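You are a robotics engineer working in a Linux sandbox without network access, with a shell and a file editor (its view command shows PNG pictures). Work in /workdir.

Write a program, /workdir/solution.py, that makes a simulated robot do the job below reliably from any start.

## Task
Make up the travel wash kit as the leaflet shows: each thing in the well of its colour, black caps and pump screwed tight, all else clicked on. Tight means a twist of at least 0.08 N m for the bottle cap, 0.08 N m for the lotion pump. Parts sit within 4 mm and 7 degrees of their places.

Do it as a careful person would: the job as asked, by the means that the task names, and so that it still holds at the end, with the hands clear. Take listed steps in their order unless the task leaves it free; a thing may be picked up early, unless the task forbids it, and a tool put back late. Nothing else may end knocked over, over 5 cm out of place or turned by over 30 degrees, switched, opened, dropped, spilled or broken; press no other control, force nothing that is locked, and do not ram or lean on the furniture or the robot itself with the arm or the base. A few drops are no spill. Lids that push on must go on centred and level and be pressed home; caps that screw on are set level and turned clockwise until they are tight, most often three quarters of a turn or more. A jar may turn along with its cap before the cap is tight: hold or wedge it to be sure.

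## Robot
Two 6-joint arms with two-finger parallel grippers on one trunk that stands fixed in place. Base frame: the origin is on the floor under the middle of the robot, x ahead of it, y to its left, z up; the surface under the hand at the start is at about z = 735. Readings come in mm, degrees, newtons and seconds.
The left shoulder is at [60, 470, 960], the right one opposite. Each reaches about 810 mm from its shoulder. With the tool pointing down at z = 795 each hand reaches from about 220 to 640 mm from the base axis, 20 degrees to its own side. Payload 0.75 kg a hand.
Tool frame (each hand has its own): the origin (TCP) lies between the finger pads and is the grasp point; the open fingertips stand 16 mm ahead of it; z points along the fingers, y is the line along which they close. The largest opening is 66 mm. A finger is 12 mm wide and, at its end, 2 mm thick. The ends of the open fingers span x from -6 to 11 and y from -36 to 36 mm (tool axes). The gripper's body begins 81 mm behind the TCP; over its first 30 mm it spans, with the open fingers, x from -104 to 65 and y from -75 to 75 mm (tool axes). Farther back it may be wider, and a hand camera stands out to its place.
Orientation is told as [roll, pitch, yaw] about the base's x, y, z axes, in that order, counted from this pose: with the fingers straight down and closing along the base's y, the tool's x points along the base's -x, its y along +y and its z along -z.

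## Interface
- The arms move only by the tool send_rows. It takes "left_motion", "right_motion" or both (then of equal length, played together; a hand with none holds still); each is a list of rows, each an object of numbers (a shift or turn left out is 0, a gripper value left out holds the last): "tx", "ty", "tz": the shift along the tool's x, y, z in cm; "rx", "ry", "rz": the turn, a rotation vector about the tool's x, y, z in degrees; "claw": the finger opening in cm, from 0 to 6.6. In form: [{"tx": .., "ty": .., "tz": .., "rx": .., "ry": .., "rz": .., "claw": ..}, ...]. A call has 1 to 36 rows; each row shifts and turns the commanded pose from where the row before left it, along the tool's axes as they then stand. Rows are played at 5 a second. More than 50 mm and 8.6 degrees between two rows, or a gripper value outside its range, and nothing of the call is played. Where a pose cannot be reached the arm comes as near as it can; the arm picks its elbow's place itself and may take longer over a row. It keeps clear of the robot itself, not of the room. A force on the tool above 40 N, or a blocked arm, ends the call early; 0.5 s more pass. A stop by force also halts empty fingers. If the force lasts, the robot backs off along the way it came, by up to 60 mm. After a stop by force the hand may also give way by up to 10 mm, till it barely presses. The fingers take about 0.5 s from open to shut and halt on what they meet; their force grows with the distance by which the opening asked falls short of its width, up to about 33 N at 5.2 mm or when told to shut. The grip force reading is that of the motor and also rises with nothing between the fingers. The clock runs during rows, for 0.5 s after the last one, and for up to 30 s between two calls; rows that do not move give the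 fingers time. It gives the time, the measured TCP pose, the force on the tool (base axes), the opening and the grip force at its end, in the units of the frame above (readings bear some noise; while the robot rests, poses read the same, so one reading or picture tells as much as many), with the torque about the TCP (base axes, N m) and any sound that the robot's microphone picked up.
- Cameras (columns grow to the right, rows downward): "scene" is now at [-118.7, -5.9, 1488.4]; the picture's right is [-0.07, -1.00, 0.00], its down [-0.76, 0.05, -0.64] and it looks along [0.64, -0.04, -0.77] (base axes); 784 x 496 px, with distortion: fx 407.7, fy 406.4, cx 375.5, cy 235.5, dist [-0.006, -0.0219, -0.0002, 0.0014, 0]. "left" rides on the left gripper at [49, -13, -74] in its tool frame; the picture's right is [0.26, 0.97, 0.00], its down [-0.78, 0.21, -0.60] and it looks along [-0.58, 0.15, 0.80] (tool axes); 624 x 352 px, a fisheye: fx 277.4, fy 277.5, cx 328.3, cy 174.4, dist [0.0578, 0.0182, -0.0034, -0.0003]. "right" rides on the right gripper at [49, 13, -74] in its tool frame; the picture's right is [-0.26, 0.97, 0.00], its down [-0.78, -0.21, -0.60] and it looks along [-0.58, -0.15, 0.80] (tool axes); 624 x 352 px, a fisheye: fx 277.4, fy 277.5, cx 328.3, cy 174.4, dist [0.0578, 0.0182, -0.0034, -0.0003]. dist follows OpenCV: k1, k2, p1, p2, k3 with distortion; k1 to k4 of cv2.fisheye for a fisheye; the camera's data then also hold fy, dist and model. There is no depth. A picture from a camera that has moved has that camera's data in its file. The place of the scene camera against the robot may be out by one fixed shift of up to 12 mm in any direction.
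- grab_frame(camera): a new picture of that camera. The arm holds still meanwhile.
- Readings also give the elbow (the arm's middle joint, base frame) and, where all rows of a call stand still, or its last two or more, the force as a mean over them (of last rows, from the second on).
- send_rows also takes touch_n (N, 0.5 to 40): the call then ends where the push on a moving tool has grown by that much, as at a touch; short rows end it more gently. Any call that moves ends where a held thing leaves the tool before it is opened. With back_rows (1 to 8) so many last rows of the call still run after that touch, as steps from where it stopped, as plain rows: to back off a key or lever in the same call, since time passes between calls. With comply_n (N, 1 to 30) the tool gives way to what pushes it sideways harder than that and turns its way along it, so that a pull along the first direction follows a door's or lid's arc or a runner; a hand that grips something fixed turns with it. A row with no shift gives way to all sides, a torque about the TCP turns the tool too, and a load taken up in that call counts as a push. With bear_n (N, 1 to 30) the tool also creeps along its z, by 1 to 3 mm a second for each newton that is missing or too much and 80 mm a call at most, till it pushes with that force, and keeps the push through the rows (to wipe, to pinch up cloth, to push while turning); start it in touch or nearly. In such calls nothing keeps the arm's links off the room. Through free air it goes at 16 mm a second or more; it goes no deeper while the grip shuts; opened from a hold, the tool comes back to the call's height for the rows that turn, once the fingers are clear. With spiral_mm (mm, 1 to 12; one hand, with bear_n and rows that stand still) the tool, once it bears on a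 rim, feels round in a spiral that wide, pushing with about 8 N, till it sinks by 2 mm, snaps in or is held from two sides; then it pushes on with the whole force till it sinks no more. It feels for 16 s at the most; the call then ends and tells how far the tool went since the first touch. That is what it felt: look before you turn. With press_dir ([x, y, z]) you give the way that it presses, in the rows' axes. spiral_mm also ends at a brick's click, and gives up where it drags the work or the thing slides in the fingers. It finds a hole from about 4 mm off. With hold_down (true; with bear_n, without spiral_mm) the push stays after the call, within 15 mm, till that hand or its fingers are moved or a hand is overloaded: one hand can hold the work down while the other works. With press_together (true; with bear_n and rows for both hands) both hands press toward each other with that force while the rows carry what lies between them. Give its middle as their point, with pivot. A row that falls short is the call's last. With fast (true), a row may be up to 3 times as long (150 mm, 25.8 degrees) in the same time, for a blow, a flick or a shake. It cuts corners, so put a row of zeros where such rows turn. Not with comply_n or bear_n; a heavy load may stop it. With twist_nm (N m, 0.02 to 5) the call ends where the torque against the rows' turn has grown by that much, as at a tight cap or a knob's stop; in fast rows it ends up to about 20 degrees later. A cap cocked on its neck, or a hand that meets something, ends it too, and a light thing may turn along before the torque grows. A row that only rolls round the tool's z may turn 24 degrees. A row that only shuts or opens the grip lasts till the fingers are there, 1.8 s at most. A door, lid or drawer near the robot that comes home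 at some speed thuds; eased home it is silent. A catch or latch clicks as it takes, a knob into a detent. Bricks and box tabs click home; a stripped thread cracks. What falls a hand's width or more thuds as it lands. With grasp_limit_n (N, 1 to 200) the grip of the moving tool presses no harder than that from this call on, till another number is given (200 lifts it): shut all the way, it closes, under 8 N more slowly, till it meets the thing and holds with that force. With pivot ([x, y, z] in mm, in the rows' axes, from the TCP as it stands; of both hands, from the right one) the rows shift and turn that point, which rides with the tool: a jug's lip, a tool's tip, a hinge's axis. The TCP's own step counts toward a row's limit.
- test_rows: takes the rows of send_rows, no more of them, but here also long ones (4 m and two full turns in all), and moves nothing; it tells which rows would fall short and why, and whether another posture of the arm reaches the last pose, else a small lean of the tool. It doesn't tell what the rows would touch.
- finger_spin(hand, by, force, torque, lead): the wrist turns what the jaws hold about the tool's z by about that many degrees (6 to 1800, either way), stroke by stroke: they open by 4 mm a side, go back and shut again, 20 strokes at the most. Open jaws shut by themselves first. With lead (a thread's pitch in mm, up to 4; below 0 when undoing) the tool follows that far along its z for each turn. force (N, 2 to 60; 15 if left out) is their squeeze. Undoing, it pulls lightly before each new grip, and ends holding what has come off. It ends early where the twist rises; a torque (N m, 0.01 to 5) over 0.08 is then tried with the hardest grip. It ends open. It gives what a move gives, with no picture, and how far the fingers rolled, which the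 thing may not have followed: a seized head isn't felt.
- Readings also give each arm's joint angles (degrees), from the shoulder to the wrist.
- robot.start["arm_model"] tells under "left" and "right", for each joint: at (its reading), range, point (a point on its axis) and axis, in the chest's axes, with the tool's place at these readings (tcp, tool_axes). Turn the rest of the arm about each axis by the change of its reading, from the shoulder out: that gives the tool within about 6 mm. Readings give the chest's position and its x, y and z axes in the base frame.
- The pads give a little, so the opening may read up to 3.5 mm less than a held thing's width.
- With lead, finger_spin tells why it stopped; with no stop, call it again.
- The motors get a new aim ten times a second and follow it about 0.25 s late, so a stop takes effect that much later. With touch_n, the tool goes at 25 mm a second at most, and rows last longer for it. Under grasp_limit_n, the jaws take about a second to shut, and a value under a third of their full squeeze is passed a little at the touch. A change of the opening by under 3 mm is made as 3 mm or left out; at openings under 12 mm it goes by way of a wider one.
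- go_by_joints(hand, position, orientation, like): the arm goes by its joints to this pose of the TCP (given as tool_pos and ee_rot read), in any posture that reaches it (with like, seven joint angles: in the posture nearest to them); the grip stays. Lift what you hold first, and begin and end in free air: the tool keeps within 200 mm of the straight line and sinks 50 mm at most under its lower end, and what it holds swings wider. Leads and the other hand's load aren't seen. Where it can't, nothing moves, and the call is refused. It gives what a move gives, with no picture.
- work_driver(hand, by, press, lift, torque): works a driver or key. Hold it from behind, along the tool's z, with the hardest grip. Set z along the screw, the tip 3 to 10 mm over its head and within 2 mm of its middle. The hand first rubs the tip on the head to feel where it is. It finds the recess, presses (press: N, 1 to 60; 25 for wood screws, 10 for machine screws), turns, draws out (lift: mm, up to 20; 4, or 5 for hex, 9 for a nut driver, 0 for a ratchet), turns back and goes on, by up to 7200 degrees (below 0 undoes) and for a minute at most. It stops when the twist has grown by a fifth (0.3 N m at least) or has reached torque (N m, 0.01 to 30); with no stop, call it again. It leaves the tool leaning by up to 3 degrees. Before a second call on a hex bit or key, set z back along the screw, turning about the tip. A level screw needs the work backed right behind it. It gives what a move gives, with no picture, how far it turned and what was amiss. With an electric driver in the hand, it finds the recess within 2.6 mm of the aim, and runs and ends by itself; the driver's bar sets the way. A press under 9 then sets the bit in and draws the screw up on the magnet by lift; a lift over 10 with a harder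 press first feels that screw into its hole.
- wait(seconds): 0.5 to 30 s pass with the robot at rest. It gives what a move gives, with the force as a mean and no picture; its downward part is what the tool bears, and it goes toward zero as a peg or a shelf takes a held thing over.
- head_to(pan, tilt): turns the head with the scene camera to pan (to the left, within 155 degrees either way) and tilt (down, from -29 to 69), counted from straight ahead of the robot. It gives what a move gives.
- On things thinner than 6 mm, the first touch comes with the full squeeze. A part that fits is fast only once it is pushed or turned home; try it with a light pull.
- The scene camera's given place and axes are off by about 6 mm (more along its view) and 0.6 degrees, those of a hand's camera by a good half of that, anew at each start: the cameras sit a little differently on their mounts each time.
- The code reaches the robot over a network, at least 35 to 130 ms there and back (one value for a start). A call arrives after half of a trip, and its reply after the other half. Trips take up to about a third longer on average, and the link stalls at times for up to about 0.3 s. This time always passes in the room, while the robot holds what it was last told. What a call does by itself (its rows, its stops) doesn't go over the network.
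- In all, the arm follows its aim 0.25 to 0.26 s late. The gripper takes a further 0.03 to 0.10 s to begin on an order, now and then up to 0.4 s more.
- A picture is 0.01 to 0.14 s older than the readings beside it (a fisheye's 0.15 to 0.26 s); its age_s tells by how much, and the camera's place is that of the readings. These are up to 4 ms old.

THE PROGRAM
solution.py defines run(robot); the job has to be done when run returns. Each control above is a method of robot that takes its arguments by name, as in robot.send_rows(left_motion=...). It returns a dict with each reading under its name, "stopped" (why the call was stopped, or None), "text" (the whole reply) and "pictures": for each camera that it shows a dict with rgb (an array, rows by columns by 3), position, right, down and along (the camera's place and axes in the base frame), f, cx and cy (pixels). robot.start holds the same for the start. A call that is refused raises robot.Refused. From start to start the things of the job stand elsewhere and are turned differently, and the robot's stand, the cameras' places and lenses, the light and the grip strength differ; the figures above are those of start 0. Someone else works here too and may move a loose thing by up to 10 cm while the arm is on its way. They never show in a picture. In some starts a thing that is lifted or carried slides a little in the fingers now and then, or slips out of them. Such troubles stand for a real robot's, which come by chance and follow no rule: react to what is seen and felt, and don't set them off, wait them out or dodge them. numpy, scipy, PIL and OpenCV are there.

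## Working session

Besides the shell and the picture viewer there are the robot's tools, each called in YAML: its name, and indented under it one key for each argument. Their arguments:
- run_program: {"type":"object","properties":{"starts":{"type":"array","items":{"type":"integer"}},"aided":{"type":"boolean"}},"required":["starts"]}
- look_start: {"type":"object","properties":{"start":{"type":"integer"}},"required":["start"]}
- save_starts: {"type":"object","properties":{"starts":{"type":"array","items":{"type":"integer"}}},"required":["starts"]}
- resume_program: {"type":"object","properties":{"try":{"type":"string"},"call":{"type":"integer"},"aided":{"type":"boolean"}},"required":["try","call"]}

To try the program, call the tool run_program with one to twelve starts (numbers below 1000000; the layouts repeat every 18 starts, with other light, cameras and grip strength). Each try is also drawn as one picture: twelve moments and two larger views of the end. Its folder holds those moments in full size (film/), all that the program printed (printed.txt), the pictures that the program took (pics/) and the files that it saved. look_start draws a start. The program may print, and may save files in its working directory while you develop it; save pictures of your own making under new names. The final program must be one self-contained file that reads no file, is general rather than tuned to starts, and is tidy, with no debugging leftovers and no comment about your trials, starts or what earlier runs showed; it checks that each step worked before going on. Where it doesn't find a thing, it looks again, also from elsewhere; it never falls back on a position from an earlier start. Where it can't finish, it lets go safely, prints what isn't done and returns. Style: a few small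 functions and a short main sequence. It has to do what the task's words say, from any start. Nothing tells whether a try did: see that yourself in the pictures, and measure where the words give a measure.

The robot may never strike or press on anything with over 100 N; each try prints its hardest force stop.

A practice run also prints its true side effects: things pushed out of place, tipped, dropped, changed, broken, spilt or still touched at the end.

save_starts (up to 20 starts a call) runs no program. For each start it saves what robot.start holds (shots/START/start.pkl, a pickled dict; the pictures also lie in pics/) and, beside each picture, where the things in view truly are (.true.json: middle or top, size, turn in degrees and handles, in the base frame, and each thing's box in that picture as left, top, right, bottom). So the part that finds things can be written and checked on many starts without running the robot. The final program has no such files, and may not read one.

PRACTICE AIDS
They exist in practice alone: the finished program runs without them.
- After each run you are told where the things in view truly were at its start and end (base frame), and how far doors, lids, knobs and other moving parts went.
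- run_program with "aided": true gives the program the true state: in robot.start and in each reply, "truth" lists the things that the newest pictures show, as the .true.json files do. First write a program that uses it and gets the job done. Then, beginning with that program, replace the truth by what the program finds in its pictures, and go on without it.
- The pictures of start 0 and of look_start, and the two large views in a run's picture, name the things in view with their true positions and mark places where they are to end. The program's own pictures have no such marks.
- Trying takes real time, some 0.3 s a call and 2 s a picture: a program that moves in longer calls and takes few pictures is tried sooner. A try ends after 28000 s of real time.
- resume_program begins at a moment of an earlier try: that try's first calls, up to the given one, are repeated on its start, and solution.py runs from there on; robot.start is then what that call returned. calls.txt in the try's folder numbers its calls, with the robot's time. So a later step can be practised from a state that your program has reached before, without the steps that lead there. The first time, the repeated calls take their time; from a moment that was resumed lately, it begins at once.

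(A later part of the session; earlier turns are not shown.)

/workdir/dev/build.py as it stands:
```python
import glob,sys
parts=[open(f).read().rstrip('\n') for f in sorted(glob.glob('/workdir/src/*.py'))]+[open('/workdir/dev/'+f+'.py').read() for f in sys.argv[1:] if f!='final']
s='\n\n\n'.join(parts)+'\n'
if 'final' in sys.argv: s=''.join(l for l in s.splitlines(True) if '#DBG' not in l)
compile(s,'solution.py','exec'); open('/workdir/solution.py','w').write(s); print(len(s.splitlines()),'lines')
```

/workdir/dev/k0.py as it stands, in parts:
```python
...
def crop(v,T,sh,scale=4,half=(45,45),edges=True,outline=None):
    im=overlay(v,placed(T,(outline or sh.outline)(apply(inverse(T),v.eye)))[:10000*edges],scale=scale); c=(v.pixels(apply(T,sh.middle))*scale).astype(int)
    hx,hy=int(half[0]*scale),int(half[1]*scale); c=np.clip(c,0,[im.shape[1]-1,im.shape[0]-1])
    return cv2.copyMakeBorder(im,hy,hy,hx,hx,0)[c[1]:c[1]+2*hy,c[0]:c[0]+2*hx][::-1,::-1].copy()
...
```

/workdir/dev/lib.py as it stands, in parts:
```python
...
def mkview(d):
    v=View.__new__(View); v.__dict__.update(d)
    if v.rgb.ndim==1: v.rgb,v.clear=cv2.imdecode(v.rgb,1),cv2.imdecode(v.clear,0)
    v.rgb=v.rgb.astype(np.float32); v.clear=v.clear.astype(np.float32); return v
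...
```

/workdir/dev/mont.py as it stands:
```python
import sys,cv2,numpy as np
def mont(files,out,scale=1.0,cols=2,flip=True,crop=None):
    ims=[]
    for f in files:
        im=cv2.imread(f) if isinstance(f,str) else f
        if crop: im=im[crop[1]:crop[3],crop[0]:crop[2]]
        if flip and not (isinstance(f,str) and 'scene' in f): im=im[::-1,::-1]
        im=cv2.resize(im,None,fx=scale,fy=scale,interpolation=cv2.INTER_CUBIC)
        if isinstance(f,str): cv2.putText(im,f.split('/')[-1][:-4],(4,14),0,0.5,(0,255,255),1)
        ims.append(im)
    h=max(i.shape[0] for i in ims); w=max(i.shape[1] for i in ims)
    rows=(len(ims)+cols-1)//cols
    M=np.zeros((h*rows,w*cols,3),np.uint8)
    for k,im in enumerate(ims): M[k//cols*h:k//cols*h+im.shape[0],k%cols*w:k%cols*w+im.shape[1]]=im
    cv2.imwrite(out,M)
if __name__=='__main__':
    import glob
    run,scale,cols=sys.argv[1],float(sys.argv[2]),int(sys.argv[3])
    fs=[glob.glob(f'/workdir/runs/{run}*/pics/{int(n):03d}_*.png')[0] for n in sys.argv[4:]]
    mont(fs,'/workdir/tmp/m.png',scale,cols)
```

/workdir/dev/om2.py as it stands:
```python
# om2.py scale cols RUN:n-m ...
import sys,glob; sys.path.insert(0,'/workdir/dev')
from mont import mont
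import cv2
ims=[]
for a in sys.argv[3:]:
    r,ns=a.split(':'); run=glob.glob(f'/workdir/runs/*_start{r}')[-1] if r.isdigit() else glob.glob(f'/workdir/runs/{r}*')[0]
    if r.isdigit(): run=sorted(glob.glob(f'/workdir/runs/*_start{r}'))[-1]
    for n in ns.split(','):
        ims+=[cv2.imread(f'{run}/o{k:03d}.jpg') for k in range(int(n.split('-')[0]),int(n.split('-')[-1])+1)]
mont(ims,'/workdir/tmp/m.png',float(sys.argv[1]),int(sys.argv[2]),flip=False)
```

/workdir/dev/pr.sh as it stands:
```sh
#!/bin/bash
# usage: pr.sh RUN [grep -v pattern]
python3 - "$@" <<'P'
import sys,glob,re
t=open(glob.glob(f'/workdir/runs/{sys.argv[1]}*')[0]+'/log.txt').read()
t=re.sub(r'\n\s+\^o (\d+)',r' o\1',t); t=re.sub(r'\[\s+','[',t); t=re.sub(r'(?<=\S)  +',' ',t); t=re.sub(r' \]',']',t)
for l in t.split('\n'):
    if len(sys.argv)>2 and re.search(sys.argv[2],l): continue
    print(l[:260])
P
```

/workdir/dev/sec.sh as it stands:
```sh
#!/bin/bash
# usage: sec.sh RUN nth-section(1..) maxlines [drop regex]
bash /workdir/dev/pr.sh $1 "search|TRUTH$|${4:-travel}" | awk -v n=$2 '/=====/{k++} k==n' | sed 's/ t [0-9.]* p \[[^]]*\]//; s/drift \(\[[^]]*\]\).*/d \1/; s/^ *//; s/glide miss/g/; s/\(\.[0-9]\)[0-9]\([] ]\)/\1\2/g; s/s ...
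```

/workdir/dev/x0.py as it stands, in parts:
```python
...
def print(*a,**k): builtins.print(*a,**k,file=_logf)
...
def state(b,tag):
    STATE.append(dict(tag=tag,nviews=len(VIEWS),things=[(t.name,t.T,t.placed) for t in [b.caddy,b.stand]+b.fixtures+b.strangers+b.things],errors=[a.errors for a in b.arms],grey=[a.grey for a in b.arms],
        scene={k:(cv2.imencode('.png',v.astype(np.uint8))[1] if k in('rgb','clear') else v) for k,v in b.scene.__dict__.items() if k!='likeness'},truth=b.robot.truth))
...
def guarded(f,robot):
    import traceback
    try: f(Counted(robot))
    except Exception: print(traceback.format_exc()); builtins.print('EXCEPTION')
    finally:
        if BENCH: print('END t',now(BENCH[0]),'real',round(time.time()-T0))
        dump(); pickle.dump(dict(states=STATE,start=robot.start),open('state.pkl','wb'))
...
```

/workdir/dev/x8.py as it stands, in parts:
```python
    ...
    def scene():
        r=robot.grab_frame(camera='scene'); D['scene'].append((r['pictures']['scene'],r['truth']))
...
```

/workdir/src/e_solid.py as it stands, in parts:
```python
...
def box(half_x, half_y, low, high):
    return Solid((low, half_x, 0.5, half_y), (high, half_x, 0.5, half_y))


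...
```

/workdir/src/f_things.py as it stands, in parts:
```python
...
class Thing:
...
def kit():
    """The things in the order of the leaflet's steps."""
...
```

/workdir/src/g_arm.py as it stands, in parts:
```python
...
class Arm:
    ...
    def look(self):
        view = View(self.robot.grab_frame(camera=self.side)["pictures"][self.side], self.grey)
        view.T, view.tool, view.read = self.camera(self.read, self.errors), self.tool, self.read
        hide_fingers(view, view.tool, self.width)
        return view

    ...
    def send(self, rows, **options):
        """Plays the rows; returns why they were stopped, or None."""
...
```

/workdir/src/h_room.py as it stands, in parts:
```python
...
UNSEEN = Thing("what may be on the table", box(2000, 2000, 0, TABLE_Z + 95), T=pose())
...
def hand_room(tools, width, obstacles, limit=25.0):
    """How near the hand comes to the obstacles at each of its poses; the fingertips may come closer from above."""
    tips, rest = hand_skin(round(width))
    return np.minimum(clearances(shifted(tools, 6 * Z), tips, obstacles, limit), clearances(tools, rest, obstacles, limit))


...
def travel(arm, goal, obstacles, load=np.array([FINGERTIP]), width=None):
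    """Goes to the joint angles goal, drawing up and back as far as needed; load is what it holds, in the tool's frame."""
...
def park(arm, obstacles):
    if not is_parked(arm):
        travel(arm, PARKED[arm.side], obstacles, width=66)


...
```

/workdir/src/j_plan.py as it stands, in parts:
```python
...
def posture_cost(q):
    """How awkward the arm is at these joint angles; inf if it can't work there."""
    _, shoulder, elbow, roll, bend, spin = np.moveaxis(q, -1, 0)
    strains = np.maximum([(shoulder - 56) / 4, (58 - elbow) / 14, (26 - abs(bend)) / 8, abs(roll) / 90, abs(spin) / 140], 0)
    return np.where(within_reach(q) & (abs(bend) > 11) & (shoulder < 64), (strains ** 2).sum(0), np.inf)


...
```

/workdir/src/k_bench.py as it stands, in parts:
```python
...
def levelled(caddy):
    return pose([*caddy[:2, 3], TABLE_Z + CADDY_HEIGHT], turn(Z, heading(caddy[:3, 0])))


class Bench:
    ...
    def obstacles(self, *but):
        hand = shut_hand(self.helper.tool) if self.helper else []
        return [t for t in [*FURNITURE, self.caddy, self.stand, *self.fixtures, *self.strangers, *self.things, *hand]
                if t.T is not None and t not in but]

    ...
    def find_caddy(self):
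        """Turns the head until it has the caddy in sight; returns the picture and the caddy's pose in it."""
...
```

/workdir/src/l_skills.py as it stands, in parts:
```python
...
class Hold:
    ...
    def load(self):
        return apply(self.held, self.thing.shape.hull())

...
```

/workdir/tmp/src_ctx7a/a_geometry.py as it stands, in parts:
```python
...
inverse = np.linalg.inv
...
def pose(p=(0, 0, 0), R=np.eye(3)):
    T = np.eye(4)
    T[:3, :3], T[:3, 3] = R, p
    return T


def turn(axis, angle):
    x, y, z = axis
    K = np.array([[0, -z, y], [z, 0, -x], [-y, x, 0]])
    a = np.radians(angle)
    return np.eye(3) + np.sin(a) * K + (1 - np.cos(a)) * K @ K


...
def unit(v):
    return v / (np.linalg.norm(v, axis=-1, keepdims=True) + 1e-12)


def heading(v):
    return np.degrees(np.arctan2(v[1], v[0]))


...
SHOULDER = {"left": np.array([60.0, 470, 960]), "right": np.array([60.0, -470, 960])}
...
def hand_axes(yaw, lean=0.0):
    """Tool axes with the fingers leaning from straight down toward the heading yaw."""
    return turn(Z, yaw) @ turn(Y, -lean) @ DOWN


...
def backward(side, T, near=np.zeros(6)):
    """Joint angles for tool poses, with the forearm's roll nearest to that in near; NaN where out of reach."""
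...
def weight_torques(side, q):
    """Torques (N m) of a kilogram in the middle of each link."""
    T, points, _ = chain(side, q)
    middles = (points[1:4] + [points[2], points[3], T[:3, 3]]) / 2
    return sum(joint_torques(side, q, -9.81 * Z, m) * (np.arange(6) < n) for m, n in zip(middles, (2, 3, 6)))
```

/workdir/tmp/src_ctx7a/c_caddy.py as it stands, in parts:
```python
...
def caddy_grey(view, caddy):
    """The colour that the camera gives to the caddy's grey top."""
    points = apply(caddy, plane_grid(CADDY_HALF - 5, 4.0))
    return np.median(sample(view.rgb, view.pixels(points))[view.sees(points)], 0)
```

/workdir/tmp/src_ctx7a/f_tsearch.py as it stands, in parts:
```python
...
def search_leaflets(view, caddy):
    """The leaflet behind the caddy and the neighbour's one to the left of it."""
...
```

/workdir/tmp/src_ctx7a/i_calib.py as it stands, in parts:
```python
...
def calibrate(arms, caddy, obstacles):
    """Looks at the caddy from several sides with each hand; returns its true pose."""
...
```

View /workdir/tmp/m.png

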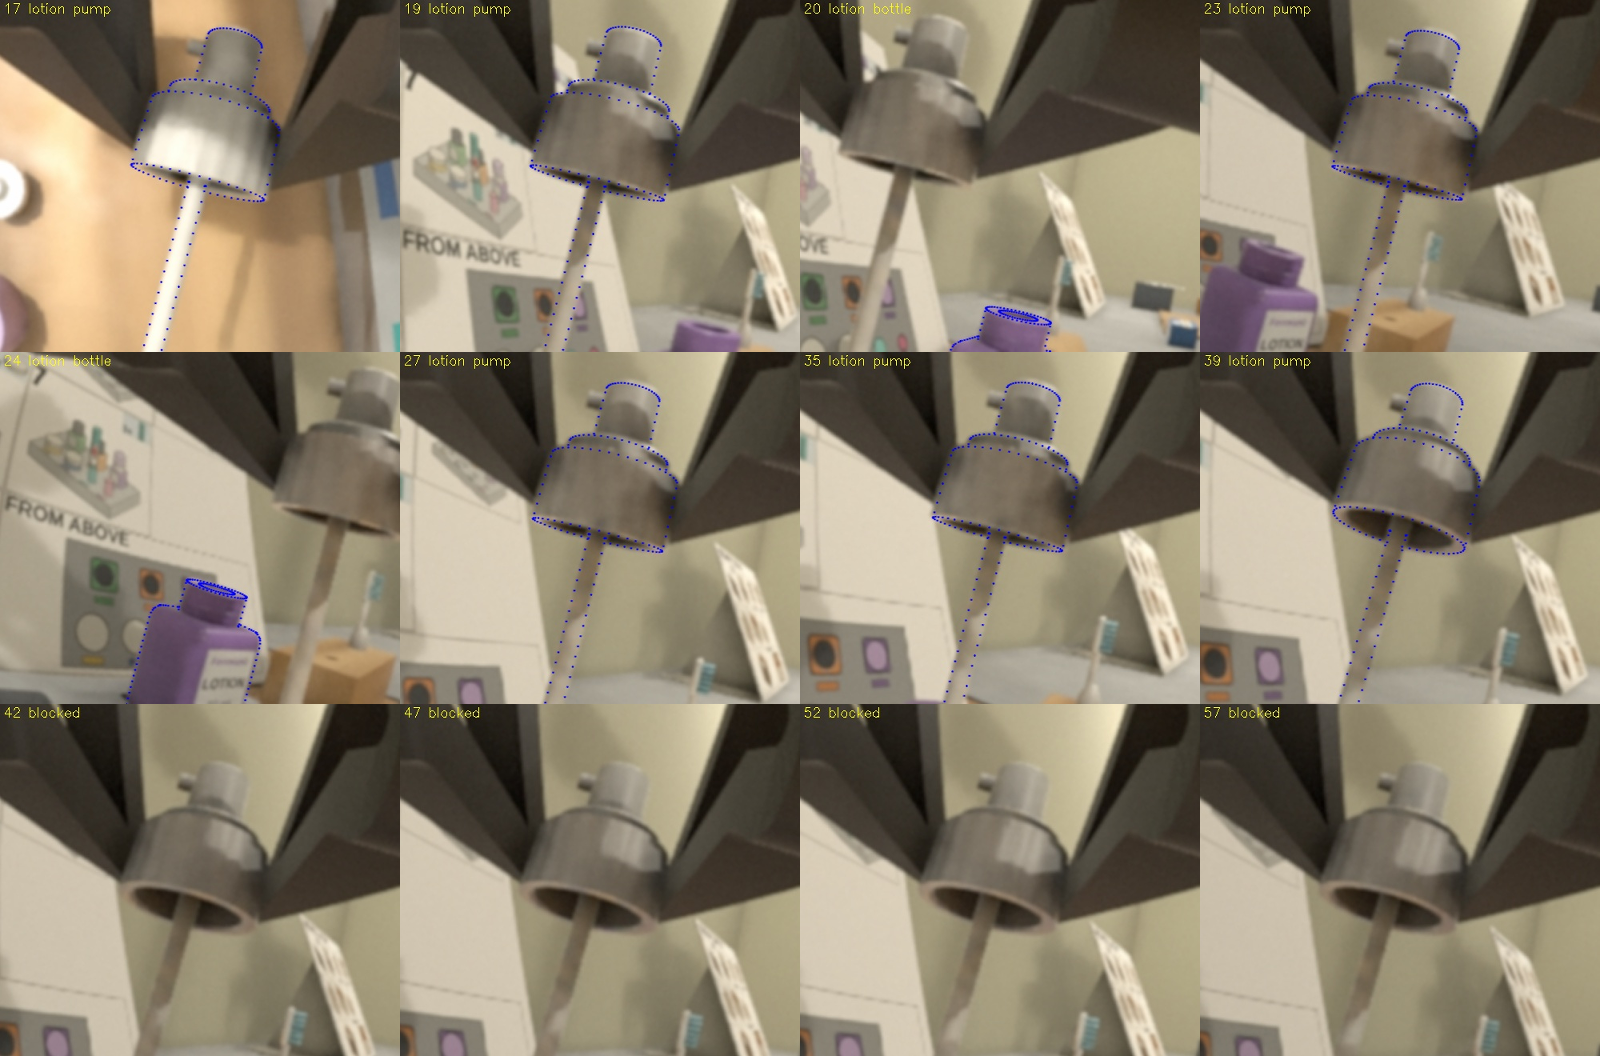

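```bash
cd /workdir && bash dev/sec.sh 026_start56 2 60 "travel|caddy .* 0$"; echo; bash dev/sec.sh 026_start58 2 40 "travel|caddy .* 0$"; python3 dev/om2.py 0.66 5 026_start56:13-20,22,33 026_start58:16,18,19,22,23,26,30,31,33,48
```

```text
===== lotion pump t 312.5 call 165 real 1674
caddy [-0.6 0.4 -0.3] [0.1 0.0 0.1] 0.9 421
plan lotion pump 6.0 right 54 w 31 46 -132 128 [494.9 -167.3 806.0] True
see lotion pump [1.0 -0.3 0.5] [-0.1 0.1 -0.3] 0.8 170 o14
g [-0.4 0.2 -1.2] d [-0.2 0.2 -0.8]
see lotion pump [3.1 3.9 -1.0] [-0.1 0.1 -0.4] 0.7 159 o15
g [-0.9 -0.7 0.9] d [-0.9 -0.3 -0.2]
g [0.7 -0.3 -1.2] d [-0.3 -0.5 -1.1]
see lotion pump [2.7 2.6 0.3] [-0.5 0.4 -0.1] 0.8 157 o16
g [0.0 0.0 1.0] d [-0.3 -0.5 -0.3]
g [-0.1 0.1 -0.5] d [-0.4 -0.3 -0.7]
gripped err [-0.6 1.0 -0.3] [0.6 -0.3 0.3] F [-4.2 -1.1 5.5] M [-0.1 0.0 -0.0] w 30.0 33.0 
see lotion pump [0.7 0.4 0.8] [2.1 -1.9 0.1] 0.5 102 o17
see lotion pump [1.6 1.4 -0.0] [1.3 -1.2 0.2] 0.6 121 o18
see lotion pump [0.2 -0.5 0.8] [-1.5 -0.8 -0.0] 0.5 96 o19
see lotion pump [-0.7 0.5 3.2] [-2.6 -2.9 0.0] 0.7 93 o20
caddy [0.5 -1.3 0.3] [-0.0 -0.0 -0.2] 0.9 102
see lotion bottle [-0.1 -0.7 -0.0] [0.1 -0.2 -0.2] 0.9 102 o21
#o 22 blocked
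see lotion pump [-0.0 0.1 0.1] [0.1 -0.1 0.0] 0.8 97 o23
caddy [0.1 -0.1 -0.0] [-0. 0. -0.] 0.9 102
see lotion bottle [-0.2 -0.8 -0.0] [0.0 -0.1 -0.0] 0.9 199 o24
#o 25 blocked
see lotion pump [0.0 0.0 0.1] [0.0 -0.1 0.0] 0.8 93 o26
see lotion pump [-0. 0.0 0.0] [0.0 -0.0 0.0] 0.7 92 o27
caddy [0.0 -0.0 -0.0] [0. 0. -0.0] 0.9 104
see lotion bottle [-0.2 -0.8 -0.0] [0.0 -0.1 0.1] 0.9 294 o28
#o 29 blocked
see lotion pump [-0.0 0.0 0.1] [0.0 -0.1 0.0] 0.8 95 o30
see lotion pump [-0.0 0.0 0.1] [-0.0 -0.1 0.0] 0.8 94 o31
caddy [-0.0 0.0 0.0] [-0.0 -0.0 0.0] 0.9 110
see lotion bottle [-0.3 -0.8 -0.0] [-0.0 -0.1 0.2] 0.9 389 o32
#o 33 blocked
lotion pump: it does not go into its seat
caddy [-0.6 1.4 -0.3] [0.0 0.0 0.1] 0.9 402
lotion pump: it is nowhere to be seen
END t 453.7 real 1866


===== lotion pump t 298.9 call 161 real 1658
caddy [0.5 -0.9 0.3] [-0.0 -0.0 -0.1] 0.9 413
plan lotion pump 5.3 right 72 w 31 46 136 43 [537.4 -64.3 805.4] True
see lotion pump [-0.9 0.3 0.0] [-0.9 -0.9 -1.5] 0.9 156 o16
g [-0.1 1.5 0.4] d [-0.1 1.0 0.3]
see lotion pump [-0.6 0.5 -1.9] [-0.3 -0.4 -1.2] 0.9 141 o17
g [-0.8 -0.4 -0.8] d [-0.6 0.7 -0.2]
g [-0.8 -0.6 -1.0] d [-1.2 0.2 -1.0]
see lotion pump [-0.7 1.0 -3.1] [0.4 0.3 -1.2] 0.8 159 o18
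g [-0.6 -0.2 0.1] d [-1.7 0.1 -0.9]
g [0.0 0.0 0.3] d [-1.7 0.1 -0.6]
gripped err [0.9 -0.5 0.5] [0.4 0.7 -0.1] F [-10.6 -9.0 3.8] M [-0.2 0.1 0.] w 30.0 31.9 
see lotion pump [0.5 -0.2 -0.1] [0.3 0.3 0.0] 0.7 120 o19
see lotion pump [-0.0 0.3 -0.6] [0.4 0.4 -0.1] 0.7 122 o20
see lotion pump [0.7 0.4 -0.4] [1.2 -2.1 -0.0] 0.6 108 o21
see lotion pump [0.8 0.6 0.2] [0.4 -0.6 -0.0] 0.8 126 o22
caddy [1.6 1.7 0.0] [0. -0.0 0.4] 1.0 12
caddy [-2.6 -0.9 -0.0] [0.0 0. 3.2] 1.0 11
see lotion bottle [2.3 1.8 0.9] [0. -0. 0.] 0.7 111 o23
see lotion bottle [-0.4 0.0 -0.4] [-0. -0.7 0.9] 0.7 113 o24
see lotion pump [0.0 0.0 -0.] [0.1 0.0 0.] 0.6 108 o25
see lotion pump [3.6 2.6 1.7] [0.5 -0.8 -0.0] 0.7 113 o26
see lotion bottle [0.1 -1.2 -0.9] [0. 0. -0.] 0.6 79 o27
see lotion bottle [-0.5 -0.0 -0.3] [-0.4 -0.1 0.4] 0.6 160 o28
see lotion pump [0.0 0.0 -0.0] [-0.1 0.1 -0.] 0.7 115 o29
see lotion pump [0.2 0.2 0.0] [-0.0 0.0 -0.] 0.7 113 o30
see lotion bottle [0. 0. -0.] [0. 0. 0.] 0.0 0 o31
see lotion bottle [-0.5 -0.1 -0.3] [-0.4 -0.2 0.2] 0.6 172 o32
#o 33 blocked
see lotion pump [-0.0 0.0 0.0] [0.0 0.0 0.] 0.7 118 o34
see lotion pump [0.2 0.1 0.0] [-0.0 0.1 -0.] 0.7 119 o35
see lotion bottle [-0. 0. 0.] [0. 0. -0.] 0.0 0 o36
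see lotion bottle [-0.6 -0.1 -0.3] [-0.3 -0.2 0.1] 0.6 180 o37
#o 38 blocked
see lotion pump [-0.0 0. -0.0] [-0.0 0.1 -0.] 0.7 115 o39
see lotion pump [-0.0 -0.0 -0.0] [-0.0 0.0 -0.] 0.7 117 o40
see lotion bottle [0. 0. 0.] [-0. 0. 0.] 0.0 0 o41
see lotion bottle [-0.5 -0.0 -0.3] [-0.3 -0.3 0.1] 0.6 176 o42
#o 43 blocked
see lotion pump [0.0 0.0 -0.0] [-0.1 0.2 -0.] 0.7 115 o44
```

View /workdir/tmp/m.png

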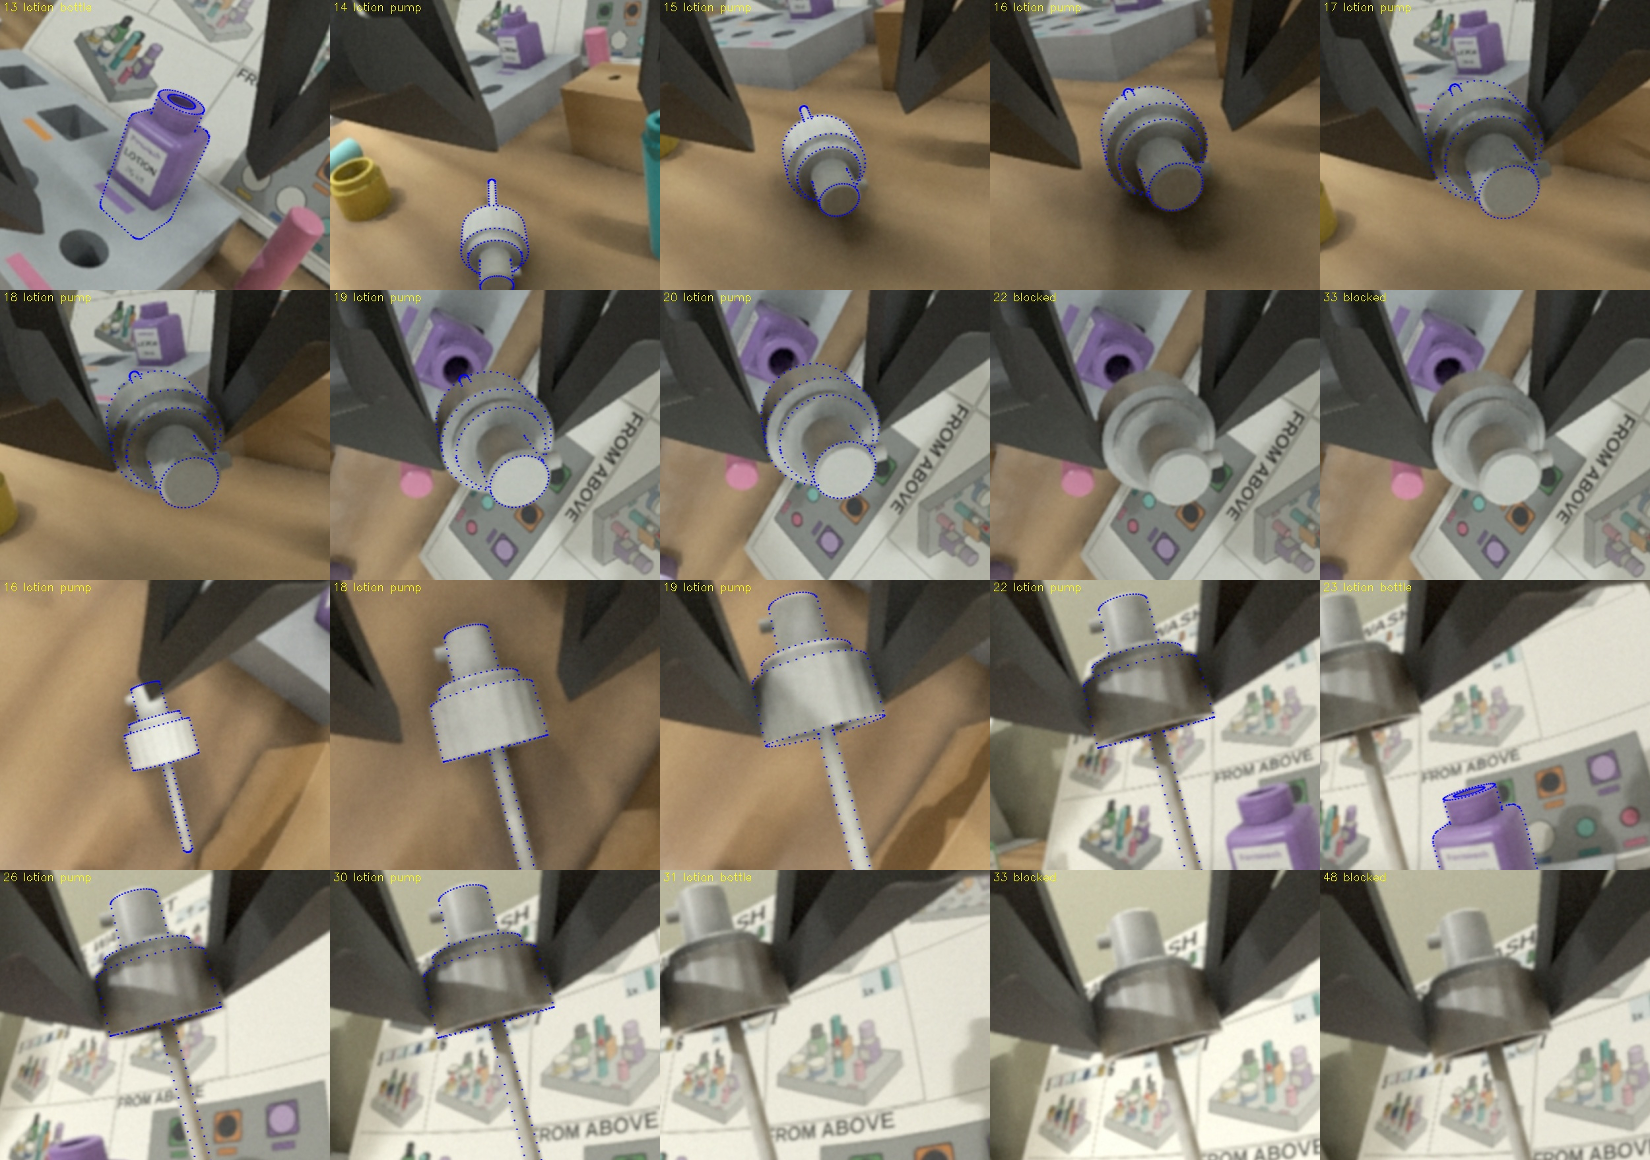

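```bash
cd /workdir && cat dev/k0.py dev/k1.py dev/om2.py; grep -h "fingers\|errors\|misfit" runs/026_start5[38]/log.txt | cut -c1-150
```

```text
# collect groups of views per thing -> tmp/groups.pkl
import sys,pickle; sys.path.insert(0,'/workdir/dev')
from lib import *
def groups(pattern='02[45]_start*'):
    G=[]
    for run in sorted(glob.glob('/workdir/runs/'+pattern)):
        try: V,D=pickle.load(open(run+'/views.pkl','rb'))
        except Exception: continue
        cur={}
        for o,(i,name,T) in enumerate(D):
            g=cur.get(name)
            if g and 0<i-g['idx'][-1]<=1 and gap(T,g['T'])<4 and gap(V[i]['T'],V[g['idx'][-1]]['T'])>10: g['idx'].append(i); g['T']=T; g['views'].append(V[i])
            else: cur[name]=g=dict(run=run[-2:],name=name,idx=[i],T=T,views=[V[i]],o=V[i]['n']); G.append(g)
    return G
def crop(v,T,sh,scale=4,half=(45,45),edges=True,outline=None):
    im=overlay(v,placed(T,(outline or sh.outline)(apply(inverse(T),v.eye)))[:10000*edges],scale=scale); c=(v.pixels(apply(T,sh.middle))*scale).astype(int)
    hx,hy=int(half[0]*scale),int(half[1]*scale); c=np.clip(c,0,[im.shape[1]-1,im.shape[0]-1])
    return cv2.copyMakeBorder(im,hy,hy,hx,hx,0)[c[1]:c[1]+2*hy,c[0]:c[0]+2*hx][::-1,::-1].copy()
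if __name__=='__main__':
    G=groups(); print(collections.Counter((g['name'],len(g['idx'])) for g in G if len(g['idx'])>1))
    pics=[]
    for name in sys.argv[1].split(','):
        for g in [g for g in G if name in g['name'] and len(g['idx'])==3][::int(sys.argv[2])][:6]:
            th=[t for t in kit() if t.name==g['name']][0]; h=float(sys.argv[3])
            pics.append(crop(mkview(g['views'][-1]),g['T'],th.shape,int(140/h),(h,h),edges=len(pics)%2))
    mont(pics,'/workdir/tmp/m.png',1,6,flip=False)
import sys,pickle; sys.path.insert(0,'/workdir/dev')
from k0 import *
def rbox(h,r,top,rb):
    A=np.radians([90,60,30,0])
    return [(rb-rb*np.sin(a),h-rb+rb*np.cos(a),max(r-rb+rb*np.cos(a),.2)) for a in A]+[(top-r+r*np.sin(a),h-r+r*np.cos(a),max(r*np.cos(a),.2)) for a in A[::-1]]
M={'bottle':(['shampoo bottle','conditioner bottle'],dict(h=17,r=5,rb=4,top=66,n=10.4,H=78,c=.7,b=7.1),lambda p:Solid(*rbox(p['h'],p['r'],p['top'],p['rb']),(p['top'],p['n']),(p['H']-p['c'],p['n']),(p['H'],p['n']-p['c']),bore=(p['b'],60))),
'lotion':(['lotion bottle'],dict(h=17,r=5,rb=4,top=66,n=12,H=78,c=.7,b=7.1),lambda p:Solid(*rbox(p['h'],p['r'],p['top'],p['rb']),(p['top'],p['n']),(p['H']-p['c'],p['n']),(p['H'],p['n']-p['c']),bore=(p['b'],60))),
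'nozzle':(['bottle nozzle'],dict(r0=6.2,z0=1.5,r1=6.9,z1=8,R=9.5,z2=12,s0=4.2,s1=2.4,z3=17),lambda p:Solid((0,p['r0']),(p['z0'],p['r1']),(p['z1'],p['r1']),(p['z1'],p['R']),(p['z2'],p['R']),(p['z2'],p['s0']),(p['z3'],p['s1']),bore=(1,12))),
'pump':(['lotion pump'],dict(z0=-43,t=2,R=15.5,z1=16.3,r1=12.2,z2=20.6,r2=7,z3=37),lambda p:Solid((p['z0'],1),(p['z0']+1,p['t']),(0,p['t']),(0,p['R']),(p['z1'],p['R']),(p['z1'],p['r1']),(p['z2'],p['r1']),(p['z2'],p['r2']),(p['z3'],p['r2']))),
'tube':(['brush cover'],dict(r=11.3,z=66),lambda p:cylinder(p['r'],p['z'])),
'cap':(['bottle cap'],dict(r=14,z=25),lambda p:cylinder(p['r'],p['z'])),
'cover':(['pump cover'],dict(r=15.5,z=24),lambda p:cylinder(p['r'],p['z'])),
'lid':(['pot lid'],dict(r=19.5,z=11),lambda p:cylinder(p['r'],p['z'])),
'balm':(['lip balm'],dict(r=10,z=62,c=.5,c2=.5),lambda p:Solid((0,p['r']-p['c']),(p['c'],p['r']),(p['z']-p['c2'],p['r']),(p['z'],p['r']-p['c2']))),
'pot':(['day cream pot','night cream pot'],dict(r=19,z=23,n=16.3,zH=31,b=13.4,c=1,c2=.7,c3=.7),lambda p:Solid((0,p['r']-p['c']),(p['c'],p['r']),(p['z']-p['c2'],p['r']),(p['z'],p['r']-p['c2']),(p['z'],p['n']),(p['zH']-p['c3'],p['n']),(p['zH'],p['n']-p['c3']),bore=(p['b'],5))),
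'handle':(['toothbrush handle'],dict(r=10,z=63,n=8.2,zH=71,b=4,c=1,c2=.7,c3=.7),lambda p:Solid((0,p['r']-p['c']),(p['c'],p['r']),(p['z']-p['c2'],p['r']),(p['z'],p['r']-p['c2']),(p['z'],p['n']),(p['zH']-p['c3'],p['n']),(p['zH'],p['n']-p['c3']),bore=(p['b'],5))),
}
GG=groups()
for key in sys.argv[1:]:
    names,p,solid=M[key]
    G=[g for g in GG if g['name'] in names and 3<=len(g['idx'])<=4 and g['T'][2,3]<(753 if key in('pump','tube') else 739)]
    G=G[::max(1,len(G)//7)][:8]
    for g in G: g['v']=[mkview(v) for v in g['views'][-3:]]
    def score(p,refit=False,show=False):
        sh=solid(p); tot=0; out=[]
        for g in G:
            T,share,n=fit(g['v'],sh.outline,g['T'],(3,3,3,1,1,3*(key in('bottle','lotion'))),(6,4,3,2) if refit else (3,))
            if refit: g['T']=T
            out.append((round(share,2),round(fit.grow,1),round(T[2,3],1)))
            e=[]
            for v in g['v']:
                E=placed(T,sh.outline(apply(inverse(T),v.eye))); uv,nr,seen,found=find_edges(v,E,4)
                e.append((np.exp(-.5*(np.sum((v.pixels(E[:,0])-uv)*nr,1)/SIG)**2)*found)[seen])
            tot+=np.concatenate(e).mean()
        if show: print('  ',np.array(out).T.tolist())
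        return tot/len(G)
    for step,SIG in ((1,1.3),(.5,.9),(.3,.7)):
        score(p,True); best=score(p)
        for k in p:
            d=step*(1 if k[0] in 'zHt' and k!='t' else .5)
            for sg in (1,-1):
                while (q:=p|{k:p[k]+sg*d})[k]*p[k]>0.01 and (s:=score(q))>best+1e-3: best,p=s,q
    print(key,len(G),round(best,3),{k:round(v,1) for k,v in p.items()},flush=True); score(p,True,True)
# om2.py scale cols RUN:n-m ...
import sys,glob; sys.path.insert(0,'/workdir/dev')
from mont import mont
import cv2
ims=[]
for a in sys.argv[3:]:
    r,ns=a.split(':'); run=glob.glob(f'/workdir/runs/*_start{r}')[-1] if r.isdigit() else glob.glob(f'/workdir/runs/{r}*')[0]
    if r.isdigit(): run=sorted(glob.glob(f'/workdir/runs/*_start{r}'))[-1]
    for n in ns.split(','):
        ims+=[cv2.imread(f'{run}/o{k:03d}.jpg') for k in range(int(n.split('-')[0]),int(n.split('-')[-1])+1)]
mont(ims,'/workdir/tmp/m.png',float(sys.argv[1]),int(sys.argv[2]),flip=False)
   fingers 66.0 [  0.38 -14.77 103.72] 0.98
   fingers 40.0 [  0.32 -14.61 103.26] 0.98
   fingers 66.0 [  0.36 -14.75 103.7 ] 0.98
   fingers 51.9 [  0.3  -14.71 103.45] 1.0
   fingers 66.0 [  0.35 -14.72 103.7 ] 0.99
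   fingers 66.0 [  0.3  -14.76 103.76] 0.94
   fingers 66.0 [ -3.07 -13.84  95.46] 0.98
   fingers 40.0 [ -3.05 -13.86  95.43] 0.96
   fingers 66.0 [ -3.02 -13.82  95.45] 0.99
   fingers 51.9 [ -3.07 -13.78  95.17] 0.99
   fingers 66.0 [ -3.04 -13.85  95.45] 0.99
   fingers 66.0 [ -3.05 -13.88  95.49] 0.99
   errors left [ 1.42 -0.16 -0.38 -1.57  2.64 -3.    0.01  0.03  0.11  4.98  0.57 -7.01 -0.33 -0.37 -0.34] 6
   errors right [ 0.97 -0.17 -0.16 -0.1  -1.99 -0.97  0.03  0.01  0.1  -1.6   1.66  2.05 -0.1   0.16  0.06] 6
   misfit 0.6748433389680719 2.691954591704716
   fingers 66.0 [ -0.65 -14.35  91.91] 0.95
   fingers 40.0 [ -0.66 -14.25  91.82] 0.96
   fingers 66.0 [ -0.64 -14.33  91.87] 0.98
   fingers 52.0 [ -0.64 -14.26  91.86] 0.99
   fingers 66.0 [ -0.65 -14.33  91.93] 0.99
   fingers 66.0 [ -0.66 -14.33  91.93] 0.99
   fingers 66.0 [  0.62 -15.26  94.25] 1.0
   fingers 40.0 [  0.61 -15.17  93.97] 0.93
   fingers 66.0 [  0.6  -15.21  94.24] 1.0
   fingers 52.0 [  0.56 -15.19  94.04] 1.0
   fingers 66.0 [  0.59 -15.26  94.14] 0.99
   fingers 66.0 [  0.62 -15.27  94.19] 0.99
   errors left [ 0.28 -0.21 -0.05 -0.94 -1.37  0.97  0.01  0.02  0.04 -1.62  2.23  2.73 -0.25  0.05  0.05] 6
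   errors right [ 0.36 -0.13  0.18 -1.08 -1.84  2.1   0.03 -0.    0.08 -2.44 -2.36  1.99 -0.18  0.11  0.15] 6
   misfit 0.4825534865334225 1.942070934394907
```

```bash
cd /workdir && cat > dev/x13.py <<'E'
def survey(robot):
    b=Bench(robot); BENCH.append(b)
    b.scene, seen = b.find_caddy(); b.scene.grey = caddy_grey(b.scene, seen); b.caddy.T = levelled(seen); b.scene.T = b.caddy.T @ inverse(seen) @ b.scene.T
    own, other = search_leaflets(b.scene, b.caddy.T)
    b.fixtures = [own, other, Thing("wall", box(100, 2000, 0, 2000), T=pose([own.T[0, 3] + 295, 0, 0]))]
    obs=b.obstacles()+[UNSEEN]
    b.caddy.T=calibrate(b.arms, b.caddy.T, obs); state(b,'cal')
    rng=np.random.default_rng(1)
    for arm in b.arms:
        point=b.caddy.T[:3,3]; C=[]
        for _ in range(6000):
            R=hand_axes(heading(point-SHOULDER[arm.side])+rng.uniform(-70,70),rng.uniform(-20,85))@turn(Z,rng.uniform(-180,180))
            s=R@unit(arm.nominal_mount[:3,2]+rng.uniform(-.5,.5)*arm.nominal_mount[:3,0]+rng.uniform(-.3,.1)*arm.nominal_mount[:3,1])
            if s[2]>-.42: continue
            T=pose(point-rng.uniform(200,280)*s-R@arm.nominal_mount[:3,3],R); q=backward(arm.side,T)
            if posture_cost(q)<6 and hand_room(T[None],66,obs,40.)[0]>30: C.append(q)
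        feat=np.array([np.r_[q*[2,2,1.5,1,1.5,.5],150*weight_torques(arm.side,q)[3:5]] for q in C]); idx=[0]
        while len(idx)<22: idx.append(np.min([np.linalg.norm(feat-feat[i],axis=1) for i in idx],0).argmax())
        Q=[C[i] for i in idx]
        while Q:
            q=Q.pop(int(np.argmin([abs(q-arm.q).max() for q in Q])))
            try: travel(arm,q,obs,width=66)
            except Trouble as e: print('skip',e); continue
            arm.send([{}]); arm.look()
        park(arm,obs)
def run(robot): guarded(survey,robot)
E
python3 dev/build.py x0 x13; cat > dev/k3.py <<'E'
import sys; sys.path.insert(0,'/workdir/dev')
from k0 import *
pics=[]
for a in sys.argv[3:]:
    r,ns=a.split(':'); V,D=pickle.load(open(glob.glob(f'/workdir/runs/{r}')[0]+'/views.pkl','rb'))
    for n in map(int,ns.split(',')):
        i=max(k for k,v in enumerate(V) if v['n']<=n); d=[x for x in D if x[0]==i][n-V[i]['n']]
        th=[t for t in kit() if t.name==d[1]][0]; h=float(sys.argv[1])
        pics.append(crop(mkview(V[i]),d[2],th.shape,int(270/h),(h,h)))
mont(pics,'/workdir/tmp/m.png',1,int(sys.argv[2]),flip=False)
E
python3 dev/k3.py 88 3 026_start58:18,19,25 026_start56:16,17,19
```

```text
2001 lines
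```

View /workdir/tmp/m.png

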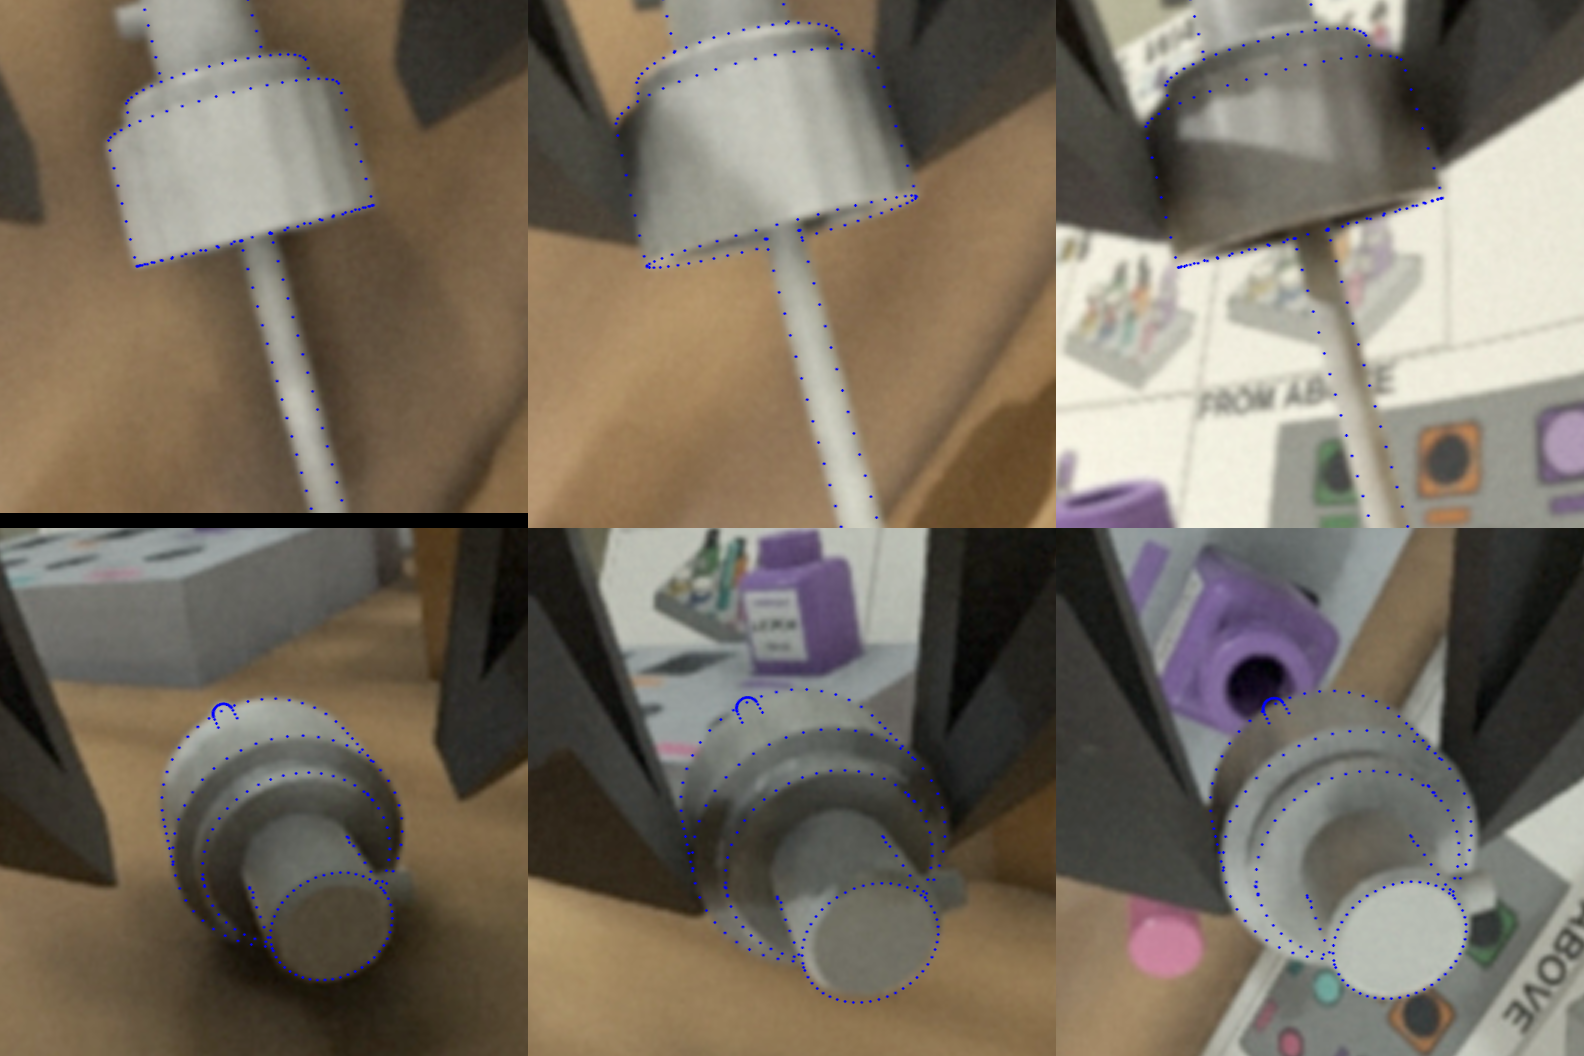

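run_program:
  starts: [53,58,59]
  aided: true

```text
start 53: the program ran to its end; ended at 409 s after 240 calls; force stops 0; side effects: none; picture: runs/027_start53/film.png
truly, at the start (base frame, mm): wash kit caddy middle [495.0, -17.0, 751.0], turned -93.0 degrees; shampoo bottle middle [324.0, 194.0, 774.0], turned -139.0 degrees; conditioner bottle middle [489.0, 216.0, 774.0], turned -96.0 degrees; lotion bottle middle [607.0, 406.0, 774.0], turned 111.0 degrees; day cream pot middle [350.0, -84.0, 750.0], turned -180.0 degrees; night cream pot middle [370.0, 133.0, 750.0], turned 91.0 degrees; toothbrush handle middle [325.0, -134.0, 770.0], turned -70.0 degrees; lip balm middle [471.0, 144.0, 766.0], turned 92.0 degrees; bottle nozzle middle [316.0, 22.0, 743.0], turned -77.0 degrees; bottle cap middle [443.0, 294.0, 747.0], turned -130.0 degrees; bottle nozzle middle [368.0, 249.0, 743.0], turned 68.0 degrees; bottle cap middle [589.0, 292.0, 747.0], turned 135.0 degrees; pot lid middle [424.0, 363.0, 740.0], turned -60.0 degrees; pot lid middle [578.0, 224.0, 740.0], turned -121.0 degrees; lotion pump middle [379.0, 11.0, 750.0], turned 69.0 degrees; pump cover middle [304.0, -21.0, 747.0], turned -2.0 degrees
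truly, at the end (base frame, mm): wash kit caddy middle [495.0, -17.0, 751.0], turned -93.0 degrees; shampoo bottle middle [324.0, 194.0, 774.0], turned -139.0 degrees; conditioner bottle middle [489.0, 216.0, 774.0], turned -96.0 degrees; lotion bottle middle [607.0, 406.0, 774.0], turned 111.0 degrees; day cream pot middle [350.0, -84.0, 750.0], turned -180.0 degrees; night cream pot middle [370.0, 133.0, 750.0], turned 91.0 degrees; toothbrush handle middle [325.0, -134.0, 770.0], turned -70.0 degrees; lip balm middle [471.0, 144.0, 766.0], turned 92.0 degrees; bottle nozzle middle [316.0, 22.0, 743.0], turned -77.0 degrees; bottle cap middle [443.0, 294.0, 747.0], turned -130.0 degrees; bottle nozzle middle [368.0, 249.0, 743.0], turned 68.0 degrees; bottle cap middle [589.0, 292.0, 747.0], turned 135.0 degrees; pot lid middle [424.0, 363.0, 740.0], turned -60.0 degrees; pot lid middle [578.0, 224.0, 740.0], turned -121.0 degrees; lotion pump middle [379.0, 11.0, 750.0], turned 69.0 degrees; pump cover middle [304.0, -21.0, 747.0], turned -2.0 degrees

start 58: the program ran to its end; ended at 397 s after 241 calls; force stops 0; side effects: none; picture: runs/027_start58/film.png
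truly, at the start (base frame, mm): wash kit caddy middle [499.0, 2.0, 751.0], turned -92.0 degrees; shampoo bottle middle [527.0, 221.0, 774.0], turned -1.0 degrees; conditioner bottle middle [447.0, 259.0, 774.0], turned 51.0 degrees; lotion bottle middle [389.0, 198.0, 774.0], turned 77.0 degrees; day cream pot middle [346.0, -245.0, 750.0], turned 160.0 degrees; night cream pot middle [315.0, 96.0, 750.0], turned -162.0 degrees; toothbrush handle middle [392.0, 20.0, 770.0], turned -21.0 degrees; lip balm middle [477.0, -256.0, 766.0], turned -94.0 degrees; bottle nozzle middle [288.0, 155.0, 743.0], turned 178.0 degrees; bottle cap middle [383.0, -69.0, 747.0], turned 141.0 degrees; bottle nozzle middle [488.0, 363.0, 743.0], turned -27.0 degrees; bottle cap middle [312.0, 256.0, 747.0], turned -108.0 degrees; pot lid middle [303.0, 318.0, 740.0], turned -47.0 degrees; pot lid middle [574.0, 293.0, 740.0], turned -128.0 degrees; lotion pump middle [477.0, -186.0, 750.0], turned 135.0 degrees; pump cover middle [454.0, -326.0, 747.0], turned 105.0 degrees
truly, at the end (base frame, mm): wash kit caddy middle [499.0, 2.0, 751.0], turned -92.0 degrees; shampoo bottle middle [527.0, 221.0, 774.0], turned -1.0 degrees; conditioner bottle middle [447.0, 259.0, 774.0], turned 51.0 degrees; lotion bottle middle [389.0, 198.0, 774.0], turned 77.0 degrees; day cream pot middle [346.0, -245.0, 750.0], turned 160.0 degrees; night cream pot middle [315.0, 96.0, 750.0], turned -162.0 degrees; toothbrush handle middle [392.0, 20.0, 770.0], turned -21.0 degrees; lip balm middle [477.0, -256.0, 766.0], turned -94.0 degrees; bottle nozzle middle [288.0, 155.0, 743.0], turned 178.0 degrees; bottle cap middle [383.0, -69.0, 747.0], turned 141.0 degrees; bottle nozzle middle [488.0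, 363.0, 743.0], turned -27.0 degrees; bottle cap middle [312.0, 256.0, 747.0], turned -108.0 degrees; pot lid middle [303.0, 318.0, 740.0], turned -47.0 degrees; pot lid middle [574.0, 293.0, 740.0], turned -128.0 degrees; lotion pump middle [477.0, -186.0, 750.0], turned 135.0 degrees; pump cover middle [454.0, -326.0, 747.0], turned 105.0 degrees

start 59: the program ran to its end; ended at 418 s after 239 calls; force stops 0; side effects: none; picture: runs/027_start59/film.png
truly, at the start (base frame, mm): wash kit caddy middle [502.0, 42.0, 751.0], turned -91.0 degrees; shampoo bottle middle [487.0, 232.0, 774.0], turned -165.0 degrees; conditioner bottle middle [542.0, 296.0, 774.0], turned -58.0 degrees; lotion bottle middle [307.0, 297.0, 774.0], turned -65.0 degrees; day cream pot middle [394.0, -113.0, 750.0], turned 116.0 degrees; night cream pot middle [347.0, -246.0, 750.0], turned 59.0 degrees; toothbrush handle middle [310.0, 73.0, 770.0], turned 63.0 degrees; lip balm middle [318.0, -324.0, 766.0], turned -74.0 degrees; bottle nozzle middle [389.0, 138.0, 743.0], turned 52.0 degrees; bottle cap middle [311.0, -106.0, 747.0], turned -50.0 degrees; bottle nozzle middle [401.0, 245.0, 743.0], turned -107.0 degrees; bottle cap middle [701.0, 323.0, 747.0], turned -101.0 degrees; pot lid middle [400.0, 354.0, 740.0], turned -43.0 degrees; pot lid middle [299.0, 162.0, 740.0], turned 41.0 degrees; lotion pump middle [662.0, -260.0, 750.0], turned 126.0 degrees; pump cover middle [381.0, -38.0, 747.0], turned -106.0 degrees
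truly, at the end (base frame, mm): wash kit caddy middle [502.0, 42.0, 751.0], turned -91.0 degrees; shampoo bottle middle [487.0, 232.0, 774.0], turned -165.0 degrees; conditioner bottle middle [542.0, 296.0, 774.0], turned -58.0 degrees; lotion bottle middle [307.0, 297.0, 774.0], turned -65.0 degrees; day cream pot middle [394.0, -113.0, 750.0], turned 116.0 degrees; night cream pot middle [347.0, -246.0, 750.0], turned 59.0 degrees; toothbrush handle middle [310.0, 73.0, 770.0], turned 63.0 degrees; lip balm middle [318.0, -324.0, 766.0], turned -74.0 degrees; bottle nozzle middle [389.0, 138.0, 743.0], turned 52.0 degrees; bottle cap middle [311.0, -106.0, 747.0], turned -50.0 degrees; bottle nozzle middle [401.0, 245.0, 743.0], turned -107.0 degrees; bottle cap middle [701.0, 323.0, 747.0], turned -101.0 degrees; pot lid middle [400.0, 354.0, 740.0], turned -43.0 degrees; pot lid middle [299.0, 162.0, 740.0], turned 41.0 degrees; lotion pump middle [662.0, -260.0, 750.0], turned 126.0 degrees; pump cover middle [381.0, -38.0, 747.0], turned -106.0 degrees
```

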